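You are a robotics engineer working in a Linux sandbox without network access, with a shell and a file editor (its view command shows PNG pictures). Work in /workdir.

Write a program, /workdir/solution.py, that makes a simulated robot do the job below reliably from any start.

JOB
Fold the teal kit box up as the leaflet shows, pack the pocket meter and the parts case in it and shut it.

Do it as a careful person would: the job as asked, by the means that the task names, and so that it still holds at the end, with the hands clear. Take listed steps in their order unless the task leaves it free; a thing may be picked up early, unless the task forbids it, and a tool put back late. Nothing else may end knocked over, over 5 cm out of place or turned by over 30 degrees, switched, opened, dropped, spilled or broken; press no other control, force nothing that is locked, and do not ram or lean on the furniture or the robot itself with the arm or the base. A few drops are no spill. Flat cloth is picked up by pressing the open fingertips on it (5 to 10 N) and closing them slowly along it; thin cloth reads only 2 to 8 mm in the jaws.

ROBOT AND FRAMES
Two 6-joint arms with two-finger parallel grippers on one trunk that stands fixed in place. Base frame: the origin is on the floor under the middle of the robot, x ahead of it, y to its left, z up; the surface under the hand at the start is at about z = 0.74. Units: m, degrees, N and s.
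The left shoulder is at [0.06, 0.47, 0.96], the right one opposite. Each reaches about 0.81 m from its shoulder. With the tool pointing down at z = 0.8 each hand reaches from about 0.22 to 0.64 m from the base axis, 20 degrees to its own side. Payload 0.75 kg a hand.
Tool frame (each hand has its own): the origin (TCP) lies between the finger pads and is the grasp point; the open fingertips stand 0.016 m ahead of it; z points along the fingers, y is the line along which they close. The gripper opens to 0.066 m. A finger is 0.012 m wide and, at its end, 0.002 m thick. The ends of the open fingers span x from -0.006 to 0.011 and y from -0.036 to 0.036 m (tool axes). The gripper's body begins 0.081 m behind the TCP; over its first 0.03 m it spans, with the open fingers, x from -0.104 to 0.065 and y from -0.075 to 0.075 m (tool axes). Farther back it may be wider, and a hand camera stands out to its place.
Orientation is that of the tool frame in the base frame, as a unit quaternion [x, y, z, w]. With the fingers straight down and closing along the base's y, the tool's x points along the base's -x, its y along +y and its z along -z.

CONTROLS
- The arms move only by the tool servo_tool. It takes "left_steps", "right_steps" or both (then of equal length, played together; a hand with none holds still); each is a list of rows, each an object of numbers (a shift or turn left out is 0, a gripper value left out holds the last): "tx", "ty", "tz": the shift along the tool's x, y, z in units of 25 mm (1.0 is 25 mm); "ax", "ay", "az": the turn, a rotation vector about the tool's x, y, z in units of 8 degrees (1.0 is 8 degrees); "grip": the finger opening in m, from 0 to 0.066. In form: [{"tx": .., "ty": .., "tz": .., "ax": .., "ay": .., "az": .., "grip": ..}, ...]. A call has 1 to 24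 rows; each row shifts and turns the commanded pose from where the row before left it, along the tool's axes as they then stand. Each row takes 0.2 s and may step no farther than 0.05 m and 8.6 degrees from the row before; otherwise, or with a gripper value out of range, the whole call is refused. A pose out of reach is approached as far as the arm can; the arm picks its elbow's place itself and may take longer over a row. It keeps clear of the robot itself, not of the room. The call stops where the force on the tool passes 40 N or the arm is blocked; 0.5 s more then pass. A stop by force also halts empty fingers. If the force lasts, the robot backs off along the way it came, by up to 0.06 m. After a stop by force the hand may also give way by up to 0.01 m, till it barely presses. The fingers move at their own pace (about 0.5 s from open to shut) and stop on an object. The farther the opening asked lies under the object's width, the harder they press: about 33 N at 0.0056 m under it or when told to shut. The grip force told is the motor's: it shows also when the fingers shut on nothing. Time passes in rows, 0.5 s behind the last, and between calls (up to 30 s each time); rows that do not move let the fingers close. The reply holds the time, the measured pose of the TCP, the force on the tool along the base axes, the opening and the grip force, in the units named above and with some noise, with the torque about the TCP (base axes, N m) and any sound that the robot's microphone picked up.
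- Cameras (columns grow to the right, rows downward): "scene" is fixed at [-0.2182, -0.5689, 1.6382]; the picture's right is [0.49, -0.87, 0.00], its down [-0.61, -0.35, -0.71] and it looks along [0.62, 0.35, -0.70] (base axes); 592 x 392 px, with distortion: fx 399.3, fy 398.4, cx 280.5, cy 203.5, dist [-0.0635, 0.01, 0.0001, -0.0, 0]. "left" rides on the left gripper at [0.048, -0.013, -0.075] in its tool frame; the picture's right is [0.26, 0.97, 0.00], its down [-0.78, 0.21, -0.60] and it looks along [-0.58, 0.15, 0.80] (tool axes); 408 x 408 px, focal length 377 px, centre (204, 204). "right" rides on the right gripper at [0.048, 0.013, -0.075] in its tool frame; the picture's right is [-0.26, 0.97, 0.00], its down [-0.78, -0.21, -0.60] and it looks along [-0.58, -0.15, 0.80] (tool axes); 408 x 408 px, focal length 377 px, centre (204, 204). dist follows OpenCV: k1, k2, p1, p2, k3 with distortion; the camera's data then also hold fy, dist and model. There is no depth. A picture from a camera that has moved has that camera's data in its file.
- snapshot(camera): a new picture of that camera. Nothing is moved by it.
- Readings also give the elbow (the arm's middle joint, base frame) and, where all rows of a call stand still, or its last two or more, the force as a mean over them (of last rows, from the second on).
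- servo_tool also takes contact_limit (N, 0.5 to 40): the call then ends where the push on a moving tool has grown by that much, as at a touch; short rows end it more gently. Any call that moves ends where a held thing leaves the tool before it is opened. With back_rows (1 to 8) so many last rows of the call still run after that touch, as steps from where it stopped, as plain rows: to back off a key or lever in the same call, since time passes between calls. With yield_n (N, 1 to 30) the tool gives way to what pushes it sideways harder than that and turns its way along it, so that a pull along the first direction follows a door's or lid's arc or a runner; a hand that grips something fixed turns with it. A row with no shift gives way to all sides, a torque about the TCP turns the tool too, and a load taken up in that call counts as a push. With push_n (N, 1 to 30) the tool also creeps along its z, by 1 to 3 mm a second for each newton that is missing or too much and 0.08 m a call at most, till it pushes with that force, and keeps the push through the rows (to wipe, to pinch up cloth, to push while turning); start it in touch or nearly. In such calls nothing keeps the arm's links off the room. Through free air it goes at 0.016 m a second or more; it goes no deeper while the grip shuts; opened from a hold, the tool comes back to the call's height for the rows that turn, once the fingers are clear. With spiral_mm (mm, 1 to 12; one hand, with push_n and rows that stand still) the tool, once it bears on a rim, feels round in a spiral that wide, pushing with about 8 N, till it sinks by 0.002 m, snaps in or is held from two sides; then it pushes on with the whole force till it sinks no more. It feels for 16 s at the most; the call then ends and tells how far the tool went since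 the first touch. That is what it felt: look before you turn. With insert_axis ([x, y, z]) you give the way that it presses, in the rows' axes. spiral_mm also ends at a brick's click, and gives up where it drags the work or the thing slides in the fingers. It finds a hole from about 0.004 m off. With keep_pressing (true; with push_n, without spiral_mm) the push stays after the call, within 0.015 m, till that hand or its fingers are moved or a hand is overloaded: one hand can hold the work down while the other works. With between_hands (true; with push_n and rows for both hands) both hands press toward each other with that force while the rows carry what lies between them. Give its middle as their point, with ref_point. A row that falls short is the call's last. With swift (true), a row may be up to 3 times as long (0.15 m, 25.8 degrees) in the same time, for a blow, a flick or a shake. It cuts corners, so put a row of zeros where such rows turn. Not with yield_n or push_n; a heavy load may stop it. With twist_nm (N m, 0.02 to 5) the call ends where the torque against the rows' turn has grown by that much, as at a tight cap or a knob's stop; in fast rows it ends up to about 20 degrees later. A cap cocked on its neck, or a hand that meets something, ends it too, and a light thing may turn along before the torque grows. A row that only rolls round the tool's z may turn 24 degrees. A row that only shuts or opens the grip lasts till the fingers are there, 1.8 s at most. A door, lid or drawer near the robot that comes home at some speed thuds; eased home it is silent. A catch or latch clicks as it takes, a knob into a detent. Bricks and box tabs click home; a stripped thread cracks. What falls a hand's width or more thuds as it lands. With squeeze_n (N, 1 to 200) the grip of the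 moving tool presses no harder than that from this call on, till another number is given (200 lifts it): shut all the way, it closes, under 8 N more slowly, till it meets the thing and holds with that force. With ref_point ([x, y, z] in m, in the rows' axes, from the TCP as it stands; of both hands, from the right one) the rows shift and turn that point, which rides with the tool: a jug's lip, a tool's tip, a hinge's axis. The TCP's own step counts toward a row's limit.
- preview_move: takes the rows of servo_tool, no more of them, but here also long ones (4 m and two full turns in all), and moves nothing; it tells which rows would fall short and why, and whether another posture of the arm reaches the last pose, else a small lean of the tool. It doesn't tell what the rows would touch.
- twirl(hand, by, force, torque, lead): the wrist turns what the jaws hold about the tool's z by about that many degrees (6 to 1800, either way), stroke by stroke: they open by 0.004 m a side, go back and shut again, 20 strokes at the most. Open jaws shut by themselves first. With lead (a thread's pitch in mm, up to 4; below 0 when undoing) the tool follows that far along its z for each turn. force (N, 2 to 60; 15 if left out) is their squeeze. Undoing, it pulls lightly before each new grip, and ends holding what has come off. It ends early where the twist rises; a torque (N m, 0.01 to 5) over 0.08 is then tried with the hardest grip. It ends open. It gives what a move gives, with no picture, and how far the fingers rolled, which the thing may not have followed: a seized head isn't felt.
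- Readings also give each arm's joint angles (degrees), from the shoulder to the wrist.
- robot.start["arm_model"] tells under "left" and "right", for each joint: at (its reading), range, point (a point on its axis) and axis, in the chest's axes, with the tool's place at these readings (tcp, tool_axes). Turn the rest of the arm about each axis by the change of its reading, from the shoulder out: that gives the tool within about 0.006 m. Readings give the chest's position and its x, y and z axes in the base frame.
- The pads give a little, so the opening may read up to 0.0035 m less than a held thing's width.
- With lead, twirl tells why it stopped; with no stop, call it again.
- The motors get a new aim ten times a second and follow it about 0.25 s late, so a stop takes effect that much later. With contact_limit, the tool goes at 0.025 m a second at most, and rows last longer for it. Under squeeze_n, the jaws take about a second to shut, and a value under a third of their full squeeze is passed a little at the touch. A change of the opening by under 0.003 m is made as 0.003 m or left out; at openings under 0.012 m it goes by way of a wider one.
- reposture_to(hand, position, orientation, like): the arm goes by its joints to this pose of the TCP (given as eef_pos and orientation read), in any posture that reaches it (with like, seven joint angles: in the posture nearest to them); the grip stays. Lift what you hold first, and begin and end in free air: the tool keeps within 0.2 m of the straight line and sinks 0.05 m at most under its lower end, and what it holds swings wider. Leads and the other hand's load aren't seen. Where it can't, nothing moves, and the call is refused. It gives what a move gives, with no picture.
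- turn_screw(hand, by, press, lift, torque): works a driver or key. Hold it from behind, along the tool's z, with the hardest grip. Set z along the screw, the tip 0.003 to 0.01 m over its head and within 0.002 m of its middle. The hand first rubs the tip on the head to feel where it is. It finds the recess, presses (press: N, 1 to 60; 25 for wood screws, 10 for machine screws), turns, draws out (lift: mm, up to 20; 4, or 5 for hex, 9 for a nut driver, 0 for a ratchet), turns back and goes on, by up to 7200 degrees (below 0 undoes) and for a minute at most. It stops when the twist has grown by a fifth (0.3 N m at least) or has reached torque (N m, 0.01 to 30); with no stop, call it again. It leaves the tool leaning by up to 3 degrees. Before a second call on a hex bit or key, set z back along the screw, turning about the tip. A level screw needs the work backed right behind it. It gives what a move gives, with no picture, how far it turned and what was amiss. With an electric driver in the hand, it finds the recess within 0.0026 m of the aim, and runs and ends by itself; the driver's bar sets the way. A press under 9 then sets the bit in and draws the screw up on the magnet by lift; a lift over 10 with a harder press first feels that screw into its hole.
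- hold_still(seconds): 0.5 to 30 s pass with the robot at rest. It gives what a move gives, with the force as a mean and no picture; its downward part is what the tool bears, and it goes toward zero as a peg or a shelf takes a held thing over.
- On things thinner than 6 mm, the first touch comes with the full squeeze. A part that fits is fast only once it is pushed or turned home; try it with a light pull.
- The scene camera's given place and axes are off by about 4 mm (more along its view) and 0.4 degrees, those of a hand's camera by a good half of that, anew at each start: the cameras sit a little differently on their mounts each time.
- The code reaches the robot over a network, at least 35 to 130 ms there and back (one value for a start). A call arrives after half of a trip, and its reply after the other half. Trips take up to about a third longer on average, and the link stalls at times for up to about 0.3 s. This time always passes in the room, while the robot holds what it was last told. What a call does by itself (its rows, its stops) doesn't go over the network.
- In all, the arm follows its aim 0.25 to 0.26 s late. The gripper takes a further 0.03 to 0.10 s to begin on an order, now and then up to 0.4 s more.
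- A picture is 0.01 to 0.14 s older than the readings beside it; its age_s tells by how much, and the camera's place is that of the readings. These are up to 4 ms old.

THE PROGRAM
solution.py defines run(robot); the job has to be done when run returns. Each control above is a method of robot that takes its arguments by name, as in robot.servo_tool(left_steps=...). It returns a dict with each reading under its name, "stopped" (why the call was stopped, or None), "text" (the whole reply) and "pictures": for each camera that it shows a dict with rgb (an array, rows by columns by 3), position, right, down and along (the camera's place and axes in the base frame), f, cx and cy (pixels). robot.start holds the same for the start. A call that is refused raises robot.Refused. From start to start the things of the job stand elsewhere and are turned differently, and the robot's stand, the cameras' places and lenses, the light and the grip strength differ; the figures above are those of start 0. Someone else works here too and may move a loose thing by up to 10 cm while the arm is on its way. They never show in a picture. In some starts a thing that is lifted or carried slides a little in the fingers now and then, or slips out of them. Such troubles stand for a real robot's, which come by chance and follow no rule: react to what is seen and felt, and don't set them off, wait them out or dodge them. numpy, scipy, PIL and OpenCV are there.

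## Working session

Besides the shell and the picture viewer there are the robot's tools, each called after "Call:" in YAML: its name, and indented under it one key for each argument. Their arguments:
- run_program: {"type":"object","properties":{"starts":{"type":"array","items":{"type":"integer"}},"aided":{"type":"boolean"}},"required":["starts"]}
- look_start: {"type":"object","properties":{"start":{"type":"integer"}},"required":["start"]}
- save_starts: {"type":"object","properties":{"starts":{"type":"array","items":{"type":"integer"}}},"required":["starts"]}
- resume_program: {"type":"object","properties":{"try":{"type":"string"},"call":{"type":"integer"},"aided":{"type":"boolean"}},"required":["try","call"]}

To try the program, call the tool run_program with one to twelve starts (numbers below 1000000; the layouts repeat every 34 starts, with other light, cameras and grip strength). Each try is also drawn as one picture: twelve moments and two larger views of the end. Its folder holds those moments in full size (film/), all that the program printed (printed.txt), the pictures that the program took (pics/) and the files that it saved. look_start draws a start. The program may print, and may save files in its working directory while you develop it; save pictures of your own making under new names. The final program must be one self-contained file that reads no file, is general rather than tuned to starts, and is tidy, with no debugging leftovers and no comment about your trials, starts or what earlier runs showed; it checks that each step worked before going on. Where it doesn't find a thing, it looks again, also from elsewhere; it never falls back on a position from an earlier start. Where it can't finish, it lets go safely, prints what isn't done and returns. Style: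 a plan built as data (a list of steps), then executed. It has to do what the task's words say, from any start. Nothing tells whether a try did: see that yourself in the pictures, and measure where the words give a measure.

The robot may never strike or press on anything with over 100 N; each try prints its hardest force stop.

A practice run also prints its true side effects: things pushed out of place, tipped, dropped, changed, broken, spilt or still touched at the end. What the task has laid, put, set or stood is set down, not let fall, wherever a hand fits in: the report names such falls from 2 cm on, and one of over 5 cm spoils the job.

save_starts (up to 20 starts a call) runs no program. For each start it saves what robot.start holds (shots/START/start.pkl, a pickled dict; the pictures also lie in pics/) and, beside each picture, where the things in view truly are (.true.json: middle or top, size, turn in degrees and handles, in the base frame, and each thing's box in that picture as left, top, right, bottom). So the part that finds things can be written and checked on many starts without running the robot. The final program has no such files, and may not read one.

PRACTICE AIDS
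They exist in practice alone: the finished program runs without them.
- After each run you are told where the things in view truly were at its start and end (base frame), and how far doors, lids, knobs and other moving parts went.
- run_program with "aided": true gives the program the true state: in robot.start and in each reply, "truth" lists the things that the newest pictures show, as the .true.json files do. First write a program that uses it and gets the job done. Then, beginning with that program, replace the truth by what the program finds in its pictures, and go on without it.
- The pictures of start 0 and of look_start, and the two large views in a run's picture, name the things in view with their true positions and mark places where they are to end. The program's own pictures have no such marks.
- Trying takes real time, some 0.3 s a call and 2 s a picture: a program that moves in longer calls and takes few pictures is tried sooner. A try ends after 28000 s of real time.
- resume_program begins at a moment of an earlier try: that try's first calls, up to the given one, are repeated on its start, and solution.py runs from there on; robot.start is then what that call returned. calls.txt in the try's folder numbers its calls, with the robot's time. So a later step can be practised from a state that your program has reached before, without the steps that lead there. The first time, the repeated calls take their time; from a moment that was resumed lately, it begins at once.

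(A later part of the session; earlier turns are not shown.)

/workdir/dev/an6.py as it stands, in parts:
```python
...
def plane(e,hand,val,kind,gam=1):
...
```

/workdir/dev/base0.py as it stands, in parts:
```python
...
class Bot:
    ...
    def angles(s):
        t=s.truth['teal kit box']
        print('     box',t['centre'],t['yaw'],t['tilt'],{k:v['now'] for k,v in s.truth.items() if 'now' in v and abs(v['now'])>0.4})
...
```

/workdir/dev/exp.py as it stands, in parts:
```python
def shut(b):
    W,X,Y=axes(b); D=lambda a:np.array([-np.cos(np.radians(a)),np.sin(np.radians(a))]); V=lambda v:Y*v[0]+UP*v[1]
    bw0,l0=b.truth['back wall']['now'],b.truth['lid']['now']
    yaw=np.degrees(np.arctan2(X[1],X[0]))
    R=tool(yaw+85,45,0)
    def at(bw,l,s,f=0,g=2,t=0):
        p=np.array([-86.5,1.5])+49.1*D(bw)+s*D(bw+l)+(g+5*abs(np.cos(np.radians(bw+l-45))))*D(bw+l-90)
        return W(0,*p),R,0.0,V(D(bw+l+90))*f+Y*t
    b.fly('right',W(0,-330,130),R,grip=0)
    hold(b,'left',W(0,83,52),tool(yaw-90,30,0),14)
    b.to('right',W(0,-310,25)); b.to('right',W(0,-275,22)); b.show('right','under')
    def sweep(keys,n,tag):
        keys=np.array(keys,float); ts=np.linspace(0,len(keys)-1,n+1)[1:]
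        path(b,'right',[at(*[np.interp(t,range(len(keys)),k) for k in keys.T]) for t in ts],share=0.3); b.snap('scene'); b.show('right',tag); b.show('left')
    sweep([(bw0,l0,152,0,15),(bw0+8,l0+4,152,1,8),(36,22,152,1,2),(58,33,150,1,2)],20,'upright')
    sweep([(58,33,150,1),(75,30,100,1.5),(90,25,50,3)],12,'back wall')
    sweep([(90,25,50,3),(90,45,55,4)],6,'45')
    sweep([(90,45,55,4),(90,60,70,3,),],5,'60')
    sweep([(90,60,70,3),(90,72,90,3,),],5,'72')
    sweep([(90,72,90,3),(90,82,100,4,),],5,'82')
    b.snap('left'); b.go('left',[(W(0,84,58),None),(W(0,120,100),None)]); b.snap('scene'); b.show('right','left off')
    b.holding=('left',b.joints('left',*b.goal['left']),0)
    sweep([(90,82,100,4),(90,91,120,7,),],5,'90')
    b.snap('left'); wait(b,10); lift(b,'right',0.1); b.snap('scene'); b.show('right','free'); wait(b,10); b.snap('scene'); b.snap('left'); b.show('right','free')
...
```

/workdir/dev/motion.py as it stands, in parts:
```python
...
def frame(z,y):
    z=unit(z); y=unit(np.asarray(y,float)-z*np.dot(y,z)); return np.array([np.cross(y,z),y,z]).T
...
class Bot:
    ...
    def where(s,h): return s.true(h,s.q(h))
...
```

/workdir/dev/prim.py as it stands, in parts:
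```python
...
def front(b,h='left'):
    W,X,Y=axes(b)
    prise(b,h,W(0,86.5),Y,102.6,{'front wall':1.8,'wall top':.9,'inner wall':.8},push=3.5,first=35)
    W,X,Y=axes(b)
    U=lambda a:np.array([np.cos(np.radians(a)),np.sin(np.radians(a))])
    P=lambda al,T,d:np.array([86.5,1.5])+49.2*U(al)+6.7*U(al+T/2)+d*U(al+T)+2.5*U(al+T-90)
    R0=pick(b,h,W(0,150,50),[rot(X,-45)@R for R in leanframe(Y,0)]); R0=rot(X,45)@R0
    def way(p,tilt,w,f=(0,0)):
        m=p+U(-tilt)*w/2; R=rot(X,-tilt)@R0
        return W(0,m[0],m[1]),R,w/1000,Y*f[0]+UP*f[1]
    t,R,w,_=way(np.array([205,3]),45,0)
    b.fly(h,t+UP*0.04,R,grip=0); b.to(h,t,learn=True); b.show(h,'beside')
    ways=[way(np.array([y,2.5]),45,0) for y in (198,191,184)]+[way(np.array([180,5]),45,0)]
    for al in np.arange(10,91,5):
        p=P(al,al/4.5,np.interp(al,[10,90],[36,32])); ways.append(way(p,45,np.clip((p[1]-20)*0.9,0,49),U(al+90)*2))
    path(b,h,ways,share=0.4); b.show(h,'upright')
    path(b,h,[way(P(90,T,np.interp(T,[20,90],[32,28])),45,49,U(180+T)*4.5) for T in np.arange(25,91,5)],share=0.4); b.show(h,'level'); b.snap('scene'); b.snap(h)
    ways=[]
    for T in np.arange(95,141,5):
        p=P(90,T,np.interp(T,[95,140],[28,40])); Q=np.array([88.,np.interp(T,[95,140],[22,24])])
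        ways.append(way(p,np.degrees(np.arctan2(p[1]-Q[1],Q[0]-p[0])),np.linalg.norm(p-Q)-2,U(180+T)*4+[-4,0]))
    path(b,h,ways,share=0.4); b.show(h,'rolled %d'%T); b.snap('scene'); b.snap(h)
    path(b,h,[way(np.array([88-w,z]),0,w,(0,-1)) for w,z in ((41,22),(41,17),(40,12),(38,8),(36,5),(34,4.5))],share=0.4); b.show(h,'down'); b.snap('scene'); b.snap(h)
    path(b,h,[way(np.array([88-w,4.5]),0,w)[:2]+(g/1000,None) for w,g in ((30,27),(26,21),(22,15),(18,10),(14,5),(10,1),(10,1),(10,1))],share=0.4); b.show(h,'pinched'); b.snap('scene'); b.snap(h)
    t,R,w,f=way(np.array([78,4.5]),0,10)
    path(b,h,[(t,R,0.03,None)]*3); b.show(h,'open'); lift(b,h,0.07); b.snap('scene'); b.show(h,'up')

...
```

View /workdir/view/a.png

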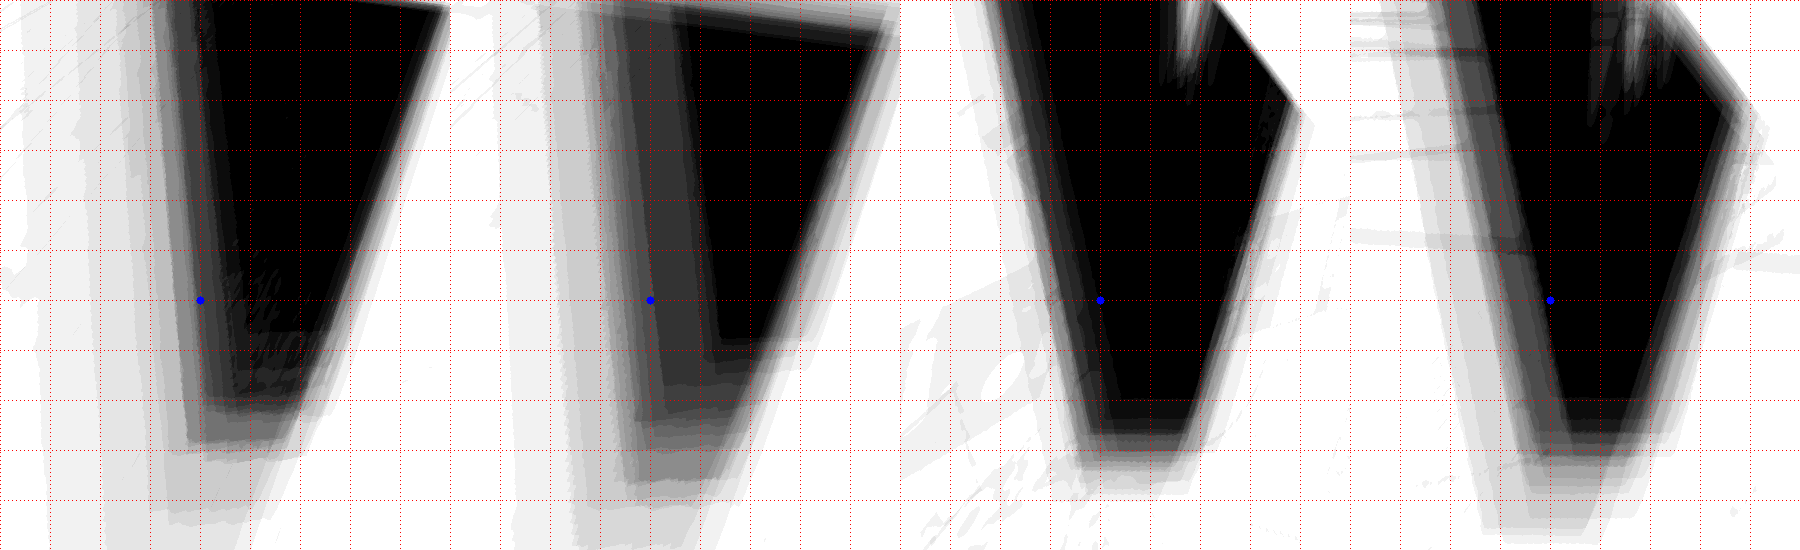

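```bash
cd /workdir; python3 - <<'E'
import pickle,numpy as np
for k in range(20):
    s=pickle.load(open(f'shots/{k}/start.pkl','rb')); print(k,s['chest position'],np.round(s['left_eef_pos'],2),np.round(s['right_eef_pos'],2),np.round(s['left_joint angles']),np.round(s['right_joint angles']),s['left_gripper_width'])
E
mkdir -p src; cat > src/a_base.py <<'E'
"""Fold the teal kit box, pack the pocket meter and the parts case in it and shut it.

The hand cameras are calibrated on the flat blank.  A hinged model of the card is fitted to their
pictures before and after every step, and each step of PLAN is repeated until its goal is seen.
Lengths are in metres in the base frame and in millimetres in the box frame; angles are in degrees.
"""
import re
from collections import namedtuple

import cv2
import numpy as np
from scipy.ndimage import map_coordinates
from scipy.spatial.transform import Rotation

TABLE = 0.74
UP = np.array([0.0, 0.0, 1.0])
HANDS = ('left', 'right')
OTHER = {'left': 'right', 'right': 'left'}
SIDE = {'left': 1, 'right': -1}


class Trouble(Exception):
    """A step cannot go on as planned."""


# ---------------------------------------------------------------- geometry

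def unit(v):
    v = np.asarray(v, float)
    return v / np.linalg.norm(v, axis=-1, keepdims=True)


def polar(angle):
    return np.array([np.cos(np.radians(angle)), np.sin(np.radians(angle))])


def rot_x(angle):
    c, s = polar(angle)
    return np.array([[1, 0, 0], [0, c, -s], [0, s, c]])


def rot_y(angle):
    c, s = polar(angle)
    return np.array([[c, 0, s], [0, 1, 0], [-s, 0, c]])


def rot_z(angle):
    c, s = polar(angle)
    return np.array([[c, -s, 0], [s, c, 0], [0, 0, 1]])


def turn(vector):
    """Rotation matrix of a rotation vector."""
    return cv2.Rodrigues(np.radians(np.asarray(vector, float)))[0]


def turn_of(matrix):
    """Rotation vector of a rotation matrix."""
    return np.degrees(Rotation.from_matrix(matrix).as_rotvec())


def tool(heading, tilt):
    """Orientation of a tool that points down, tilted toward the heading, its jaws closing across it."""
    return rot_z(heading) @ rot_y(-tilt) @ np.diag([-1.0, 1.0, -1.0])


def aim(along, closing):
    """Orientation of a tool whose fingers point along one vector and close along another."""
    z = unit(along)
    y = unit(closing - z * np.dot(closing, z))
    return np.array([np.cross(y, z), y, z]).T


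def solve(residuals, start, mean, sigma, scale, rounds=2):
    """Robust Gauss-Newton fit with a Gaussian prior; parameters whose sigma is 0 stay as they are."""
    x = np.array(start, float)
    free = np.flatnonzero(sigma)
    for _ in range(rounds):
        r = residuals(x)
        jacobian = np.zeros((len(r), len(free)))
        for column, i in enumerate(free):
            moved = x.copy()
            moved[i] += 1e-3 * sigma[i]
            jacobian[:, column] = (residuals(moved) - r) / 1e-3
        offset, step = (x - mean)[free] / sigma[free], np.zeros(len(free))
        for _ in range(4):
            weighted = jacobian.T / (scale ** 2 + (r + jacobian @ step) ** 2) / 2
            step = -np.linalg.solve(weighted @ jacobian + np.eye(len(free)), weighted @ r + offset)
        x[free] += step * sigma[free]
    return x


E
cat > src/b_card.py <<'E'
# ---------------------------------------------------------------- the card
# Box frame: origin under the middle of the base, Y toward the front wall, X away from the robot.

Panel = namedtuple('Panel', 'parent crease outward outline')
HALF_CARD = 1.5
FAR, NEAR = 1, -1
FRONT, BACK = 1, -1


def side_name(side):
    return 'far side' if side == FAR else 'near side'


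def ear_name(side, end):
    return ('far ' if side == FAR else 'near ') + ('front ear' if end == FRONT else 'back ear')


def wing_name(side):
    return 'far wing' if side == FAR else 'near wing'


def cut_panels():
    """The panels of the flat blank, each after the one that it hangs on."""
    def strip(parent, y0, half0, y1, half1):
        outline = [(-half0, y0), (half0, y0), (half1, y1), (-half1, y1)]
        return Panel(parent, (0, y0), (0, np.sign(y1 - y0)), np.array(outline, float))

    panels = {'base': strip(None, -86.5, 86.5, 86.5, 86.5),
              'front wall': strip('base', 86.5, 88, 135.7, 88),
              'wall top': strip('front wall', 135.7, 84.5, 142.4, 84.5),
              'inner wall': strip('wall top', 142.4, 84, 189.1, 81),
              'back wall': strip('base', -86.5, 86.5, -135.6, 86.5),
              'lid': strip('back wall', -135.6, 82, -298.7, 82),
              'flap': strip('lid', -298.7, 77, -339.1, 65.3)}
    wall = np.array([(86.5, -83.3), (135.4, -83.3), (135.4, 83.3), (86.5, 83.3)])
    wing = np.array([(82, -141.5), (91, -143), (101, -150.7), (106, -157), (122.9, -187), (122.9, -275.7), (82, -292)])
    tab = np.array([(32, 189.1), (65, 189.1), (65, 192.2), (32, 192.2)])
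    for side in (FAR, NEAR):
        panels[side_name(side)] = Panel('base', (side * 86.5, 0), (side, 0), wall * (side, 1))
        panels[wing_name(side)] = Panel('lid', (side * 82, 0), (side, 0), wing * (side, 1))
        panels[f'tab {side}'] = Panel('inner wall', (0, 189.1), (0, 1), tab * (side, 1))
        for end, tip in ((FRONT, 142.8), (BACK, 139.7)):
            ear = np.array([(89.5, 83.3), (133.7, 83.3), (133.7, tip - 18.8), (123.5, tip), (89.5, tip)])
            panels[ear_name(side, end)] = Panel(side_name(side), (0, end * 83.3), (0, end), ear * (side, end))
    return panels


PANELS = cut_panels()
NAMES = list(PANELS)
SLOTS = [np.array([(30, 77.4), (66, 77.4), (66, 82), (30, 82)]) * (side, 1) for side in (FAR, NEAR)]


def sides_of(outline):
    """Starts, ends and outward normals of the sides of a convex outline."""
    ends = np.roll(outline, -1, axis=0)
    normals = unit(ends - outline)[:, ::-1] * (1, -1)
    return outline, ends, normals * np.sign(((outline - outline.mean(0)) * normals).sum(1))[:, None]


SIDES = [sides_of(panel.outline) for panel in PANELS.values()]


def depth_in(index, points):
    """How far flat points lie inside a panel; negative outside it."""
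    starts, _, normals = SIDES[index]
    return ((starts * normals).sum(1) - points @ normals.T).min(1)


def sample_edges(spacing=5):
    """Points along all panel outlines: their panel, place, outward normal and whether the card is cut there."""
    outlines = [(i, sides, 1) for i, sides in enumerate(SIDES)] + [(0, sides_of(slot), -1) for slot in SLOTS]
    rows = []
    for index, sides, sign in outlines:
        for start, end, normal in zip(*sides):
            count = int(np.linalg.norm(end - start) / spacing)
            rows += [(index, *(start + (end - start) * (k + 0.5) / count), *(normal * sign), sign) for k in range(count)]
    rows = np.array(rows)
    points, normals = rows[:, 1:3], rows[:, 3:5]
    joined = np.max([depth_in(i, points + normals * 0.5) for i in range(len(NAMES))], axis=0) > 0
    return rows[:, 0].astype(int), points, normals, ~joined | (rows[:, 5] < 0)


def sample_faces(spacing=12):
    """Points well inside the panels: their panel and place."""
    grid = np.mgrid[-132:133:spacing, -336:190:spacing].reshape(2, -1).T.astype(float)
    inside = np.array([depth_in(i, grid) for i in range(len(NAMES))])
    keep = inside.max(0) > 4
    return inside.argmax(0)[keep], grid[keep]


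EDGE_PANEL, EDGE_POINT, EDGE_NORMAL, EDGE_CUT = sample_edges()
FACE_PANEL, FACE_POINT = sample_faces()


class Card:
    """The blank's state: x, y and yaw of its base, then the angle of each panel's crease."""

    def __init__(self, state):
        self.state = np.array(state, float)
        self.centre, self.yaw = np.array([*self.state[:2], TABLE]), self.state[2]
        self.axes = rot_z(self.yaw)
        self.x, self.y = self.axes[:, 0], self.axes[:, 1]
        turns, shifts = [self.axes], [self.at(0, 0, HALF_CARD)]
        for name in NAMES[1:]:
            parent, crease, outward, _ = PANELS[name]
            crease, k = np.array([*crease, 0]) / 1000, NAMES.index(parent)
            turns.append(turns[k] @ turn(np.array([outward[1], -outward[0], 0]) * self[name]))
            shifts.append(shifts[k] + (turns[k] - turns[-1]) @ crease)
        self.turns, self.shifts = np.array(turns), np.array(shifts)

    def __getitem__(self, name):
        return self.state[3 + NAMES.index(name)]

    def bent(self, angles):
        """The same card with some creases at other angles."""
        state = self.state.copy()
        for name, angle in angles.items():
            state[3 + NAMES.index(name)] = angle
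        return Card(state)

    def placed(self, pose):
        """The same card at another x, y and yaw."""
        return Card(np.r_[pose, self.state[3:]])

    def at(self, x, y, z=0.0):
        """Base-frame place of a point of the box frame."""
        return self.centre + self.axes @ np.array([x, y, z]) / 1000

    def vectors(self, panels, flat):
        return np.einsum('nij,nj->ni', self.turns[panels, :, :2], flat)

    def points(self, panels, flat, lift=0.0):
        """Base-frame places of points of the flat blank, lifted off their panel's middle plane."""
        return self.shifts[panels] + (self.vectors(panels, flat) + self.turns[panels, :, 2] * np.reshape(lift, (-1, 1))) / 1000

    def behind(self, eye, points, own):
        """How far beyond each point the ray from the eye first meets another panel (negative: before it)."""
        rays = points - eye
        first = np.full(len(points), np.inf)
        for i, (axes, shift) in enumerate(zip(self.turns, self.shifts)):
            origin, way = (eye - shift) @ axes, rays @ axes
            reach = -origin[2] / np.where(abs(way[:, 2]) < 1e-9, 1e-9, way[:, 2])
            hit = (reach > 0) & (own != i) & (depth_in(i, (origin[:2] + way[:, :2] * reach[:, None]) * 1000) > 0)
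            first = np.where(hit, np.minimum(first, reach), first)
        return (first - 1) * np.linalg.norm(rays, axis=1)

    def facing(self, eye, panels, flat):
        """Cosine between each point's panel normal and its way to the eye."""
        return (unit(eye - self.points(panels, flat)) * self.turns[panels, :, 2]).sum(1)

    def visible_edges(self, eye):
        """Edge samples where the eye sees a teal face end, and that face's lift."""
        facing = self.facing(eye, EDGE_PANEL, EDGE_POINT)
        lift = HALF_CARD * np.sign(facing)
        inner, outer = (self.points(EDGE_PANEL, EDGE_POINT + EDGE_NORMAL * d, lift) for d in (-2, 3))
        ends_seen = EDGE_CUT & ((unit(eye - outer) * self.vectors(EDGE_PANEL, EDGE_NORMAL)).sum(1) > 0.35)
        beyond = self.behind(eye, outer, EDGE_PANEL)
        clear = (abs(facing) > 0.12) & (self.behind(eye, inner, EDGE_PANEL) > 0)
        seen = np.flatnonzero(clear & (np.isinf(beyond) | (ends_seen & (beyond > 0.008))))
        return seen, lift[seen]

    def visible_faces(self, eye):
        """Places of the face samples that the eye sees, and their panels."""
        points = self.points(FACE_PANEL, FACE_POINT, HALF_CARD * np.sign(self.facing(eye, FACE_PANEL, FACE_POINT)))
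        seen = self.behind(eye, points, FACE_PANEL) > 0
        return points[seen], FACE_PANEL[seen]


E
```

```text
0 [0.0001, -0.0, 0.9599] [0.32 0.16 1.06] [ 0.33 -0.72  1.07] [50.  9.  0. 79.  0. 93. 50.] [-43.   2.   0.  86.   0.  94. -43.] 0.0659
1 [-0.0001, -0.0, 0.9601] [0.35 0.06 0.97] [ 0.37 -0.19  0.98] [55. 32.  0. 62.  0. 88. 55.] [42. 14.  0. 88.  0. 79. 42.] 0.066
2 [-0.0001, -0.0001, 0.96] [0.35 0.06 0.99] [ 0.39 -0.28  1.05] [55. 30.  0. 61.  0. 90. 54.] [30.  6.  0. 85. -0. 90. 30.] 0.066
3 [-0.0001, 0.0001, 0.9599] [0.41 0.36 1.04] [ 0.35 -0.06  0.98] [17.  1.  0. 92. -0. 87. 17.] [55. 32.  0. 59.  0. 91. 55.] 0.066
4 [-0.0, -0.0001, 0.96] [0.27 0.09 1.07] [ 0.37 -0.19  0.99] [60. 16.  0. 67.  0. 98. 60.] [42. 13.  0. 85.  0. 82. 42.] 0.0659
5 [-0.0002, -0.0001, 0.9599] [0.38 0.17 0.97] [ 0.33 -0.13  1.01] [43. 18.  0. 83.  0. 80. 43.] [51. 15.  0. 80.  0. 86. 51.] 0.0659
6 [0.0002, 0.0, 0.96] [0.39 0.15 0.98] [ 0.31 -0.17  1.08] [44. 21.  0. 77.  0. 83. 44.] [50.  6.  0. 80.  0. 95. 50.] 0.066
7 [0.0001, -0.0002, 0.96] [0.36 0.22 1.  ] [ 0.32 -0.14  1.01] [40.  7.  0. 93. -0. 81. 40.] [51. 12.  0. 84.  0. 85. 51.] 0.0659
8 [0.0001, -0.0001, 0.9599] [0.34 0.11 1.01] [ 0.4  -0.13  0.97] [52. 20.  0. 74.  0. 88. 52.] [45. 25.  0. 72.  0. 84. 45.] 0.0659
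9 [0.0001, -0.0, 0.96] [0.35 0.22 1.01] [ 0.35 -0.07  0.99] [40.  6.  0. 92.  0. 83. 40.] [54. 28.  0. 63.  0. 89. 54.] 0.0659
10 [-0.0001, -0.0, 0.9602] [0.35 0.24 1.04] [ 0.29 -0.02  1.06] [39.  2.  0. 90.  0. 88. 39.] [ 63.  33.   0.  42.   0. 105.  63.] 0.066
11 [0.0001, 0.0001, 0.96] [0.32 0.15 1.04] [ 0.38 -0.17  0.98] [51. 11.  0. 81.  0. 89. 51.] [43. 18.  0. 82.  0. 81. 43.] 0.066
12 [-0.0001, 0.0002, 0.96] [0.37 0.2  1.04] [ 0.33 -0.12  1.02] [41. 11.  0. 80.  0. 90. 41.] [52. 17.  0. 74.  0. 89. 52.] 0.066
13 [0.0001, -0.0002, 0.96] [0.38 0.18 0.98] [ 0.34 -0.1   1.  ] [43. 16.  0. 83.  0. 81. 42.] [53. 21.  0. 73.  0. 87. 53.] 0.066
14 [0.0, -0.0, 0.9601] [0.34 0.11 1.04] [ 0.32 -0.15  1.04] [53. 20.  0. 66.  0. 95. 52.] [51. 11.  0. 80.  0. 90. 51.] 0.066
15 [-0.0001, -0.0001, 0.9602] [0.37 0.2  1.04] [ 0.34 -0.1   1.02] [41. 10.  0. 81.  0. 90. 41.] [53. 22.  0. 67.  0. 91. 53.] 0.0661
16 [0.0001, 0.0001, 0.96] [0.32 0.15 1.01] [ 0.28 -0.08  1.04] [51. 11.  0. 85.  0. 85. 51.] [61. 19.  0. 68.  0. 94. 61.] 0.0659
17 [-0.0002, 0.0001, 0.96] [0.34 0.09 0.99] [ 0.36 -0.22  1.04] [53. 23.  0. 71.  0. 86. 53.] [40.  6.  0. 86. -0. 88. 40.] 0.066
18 [-0.0, 0.0001, 0.96] [0.39 0.34 0.98] [ 0.35 -0.04  1.03] [ 21.   1.   0. 105.   0.  75.  21.] [ 56.  37.   0.  40.   0. 104.  56.] 0.066
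19 [0.0001, 0.0001, 0.9601] [0.37 0.19 1.02] [ 0.34 -0.08  1.01] [42. 12.  0. 83.  0. 86. 42.] [54. 26.  0. 64.  0. 91. 54.] 0.066
```

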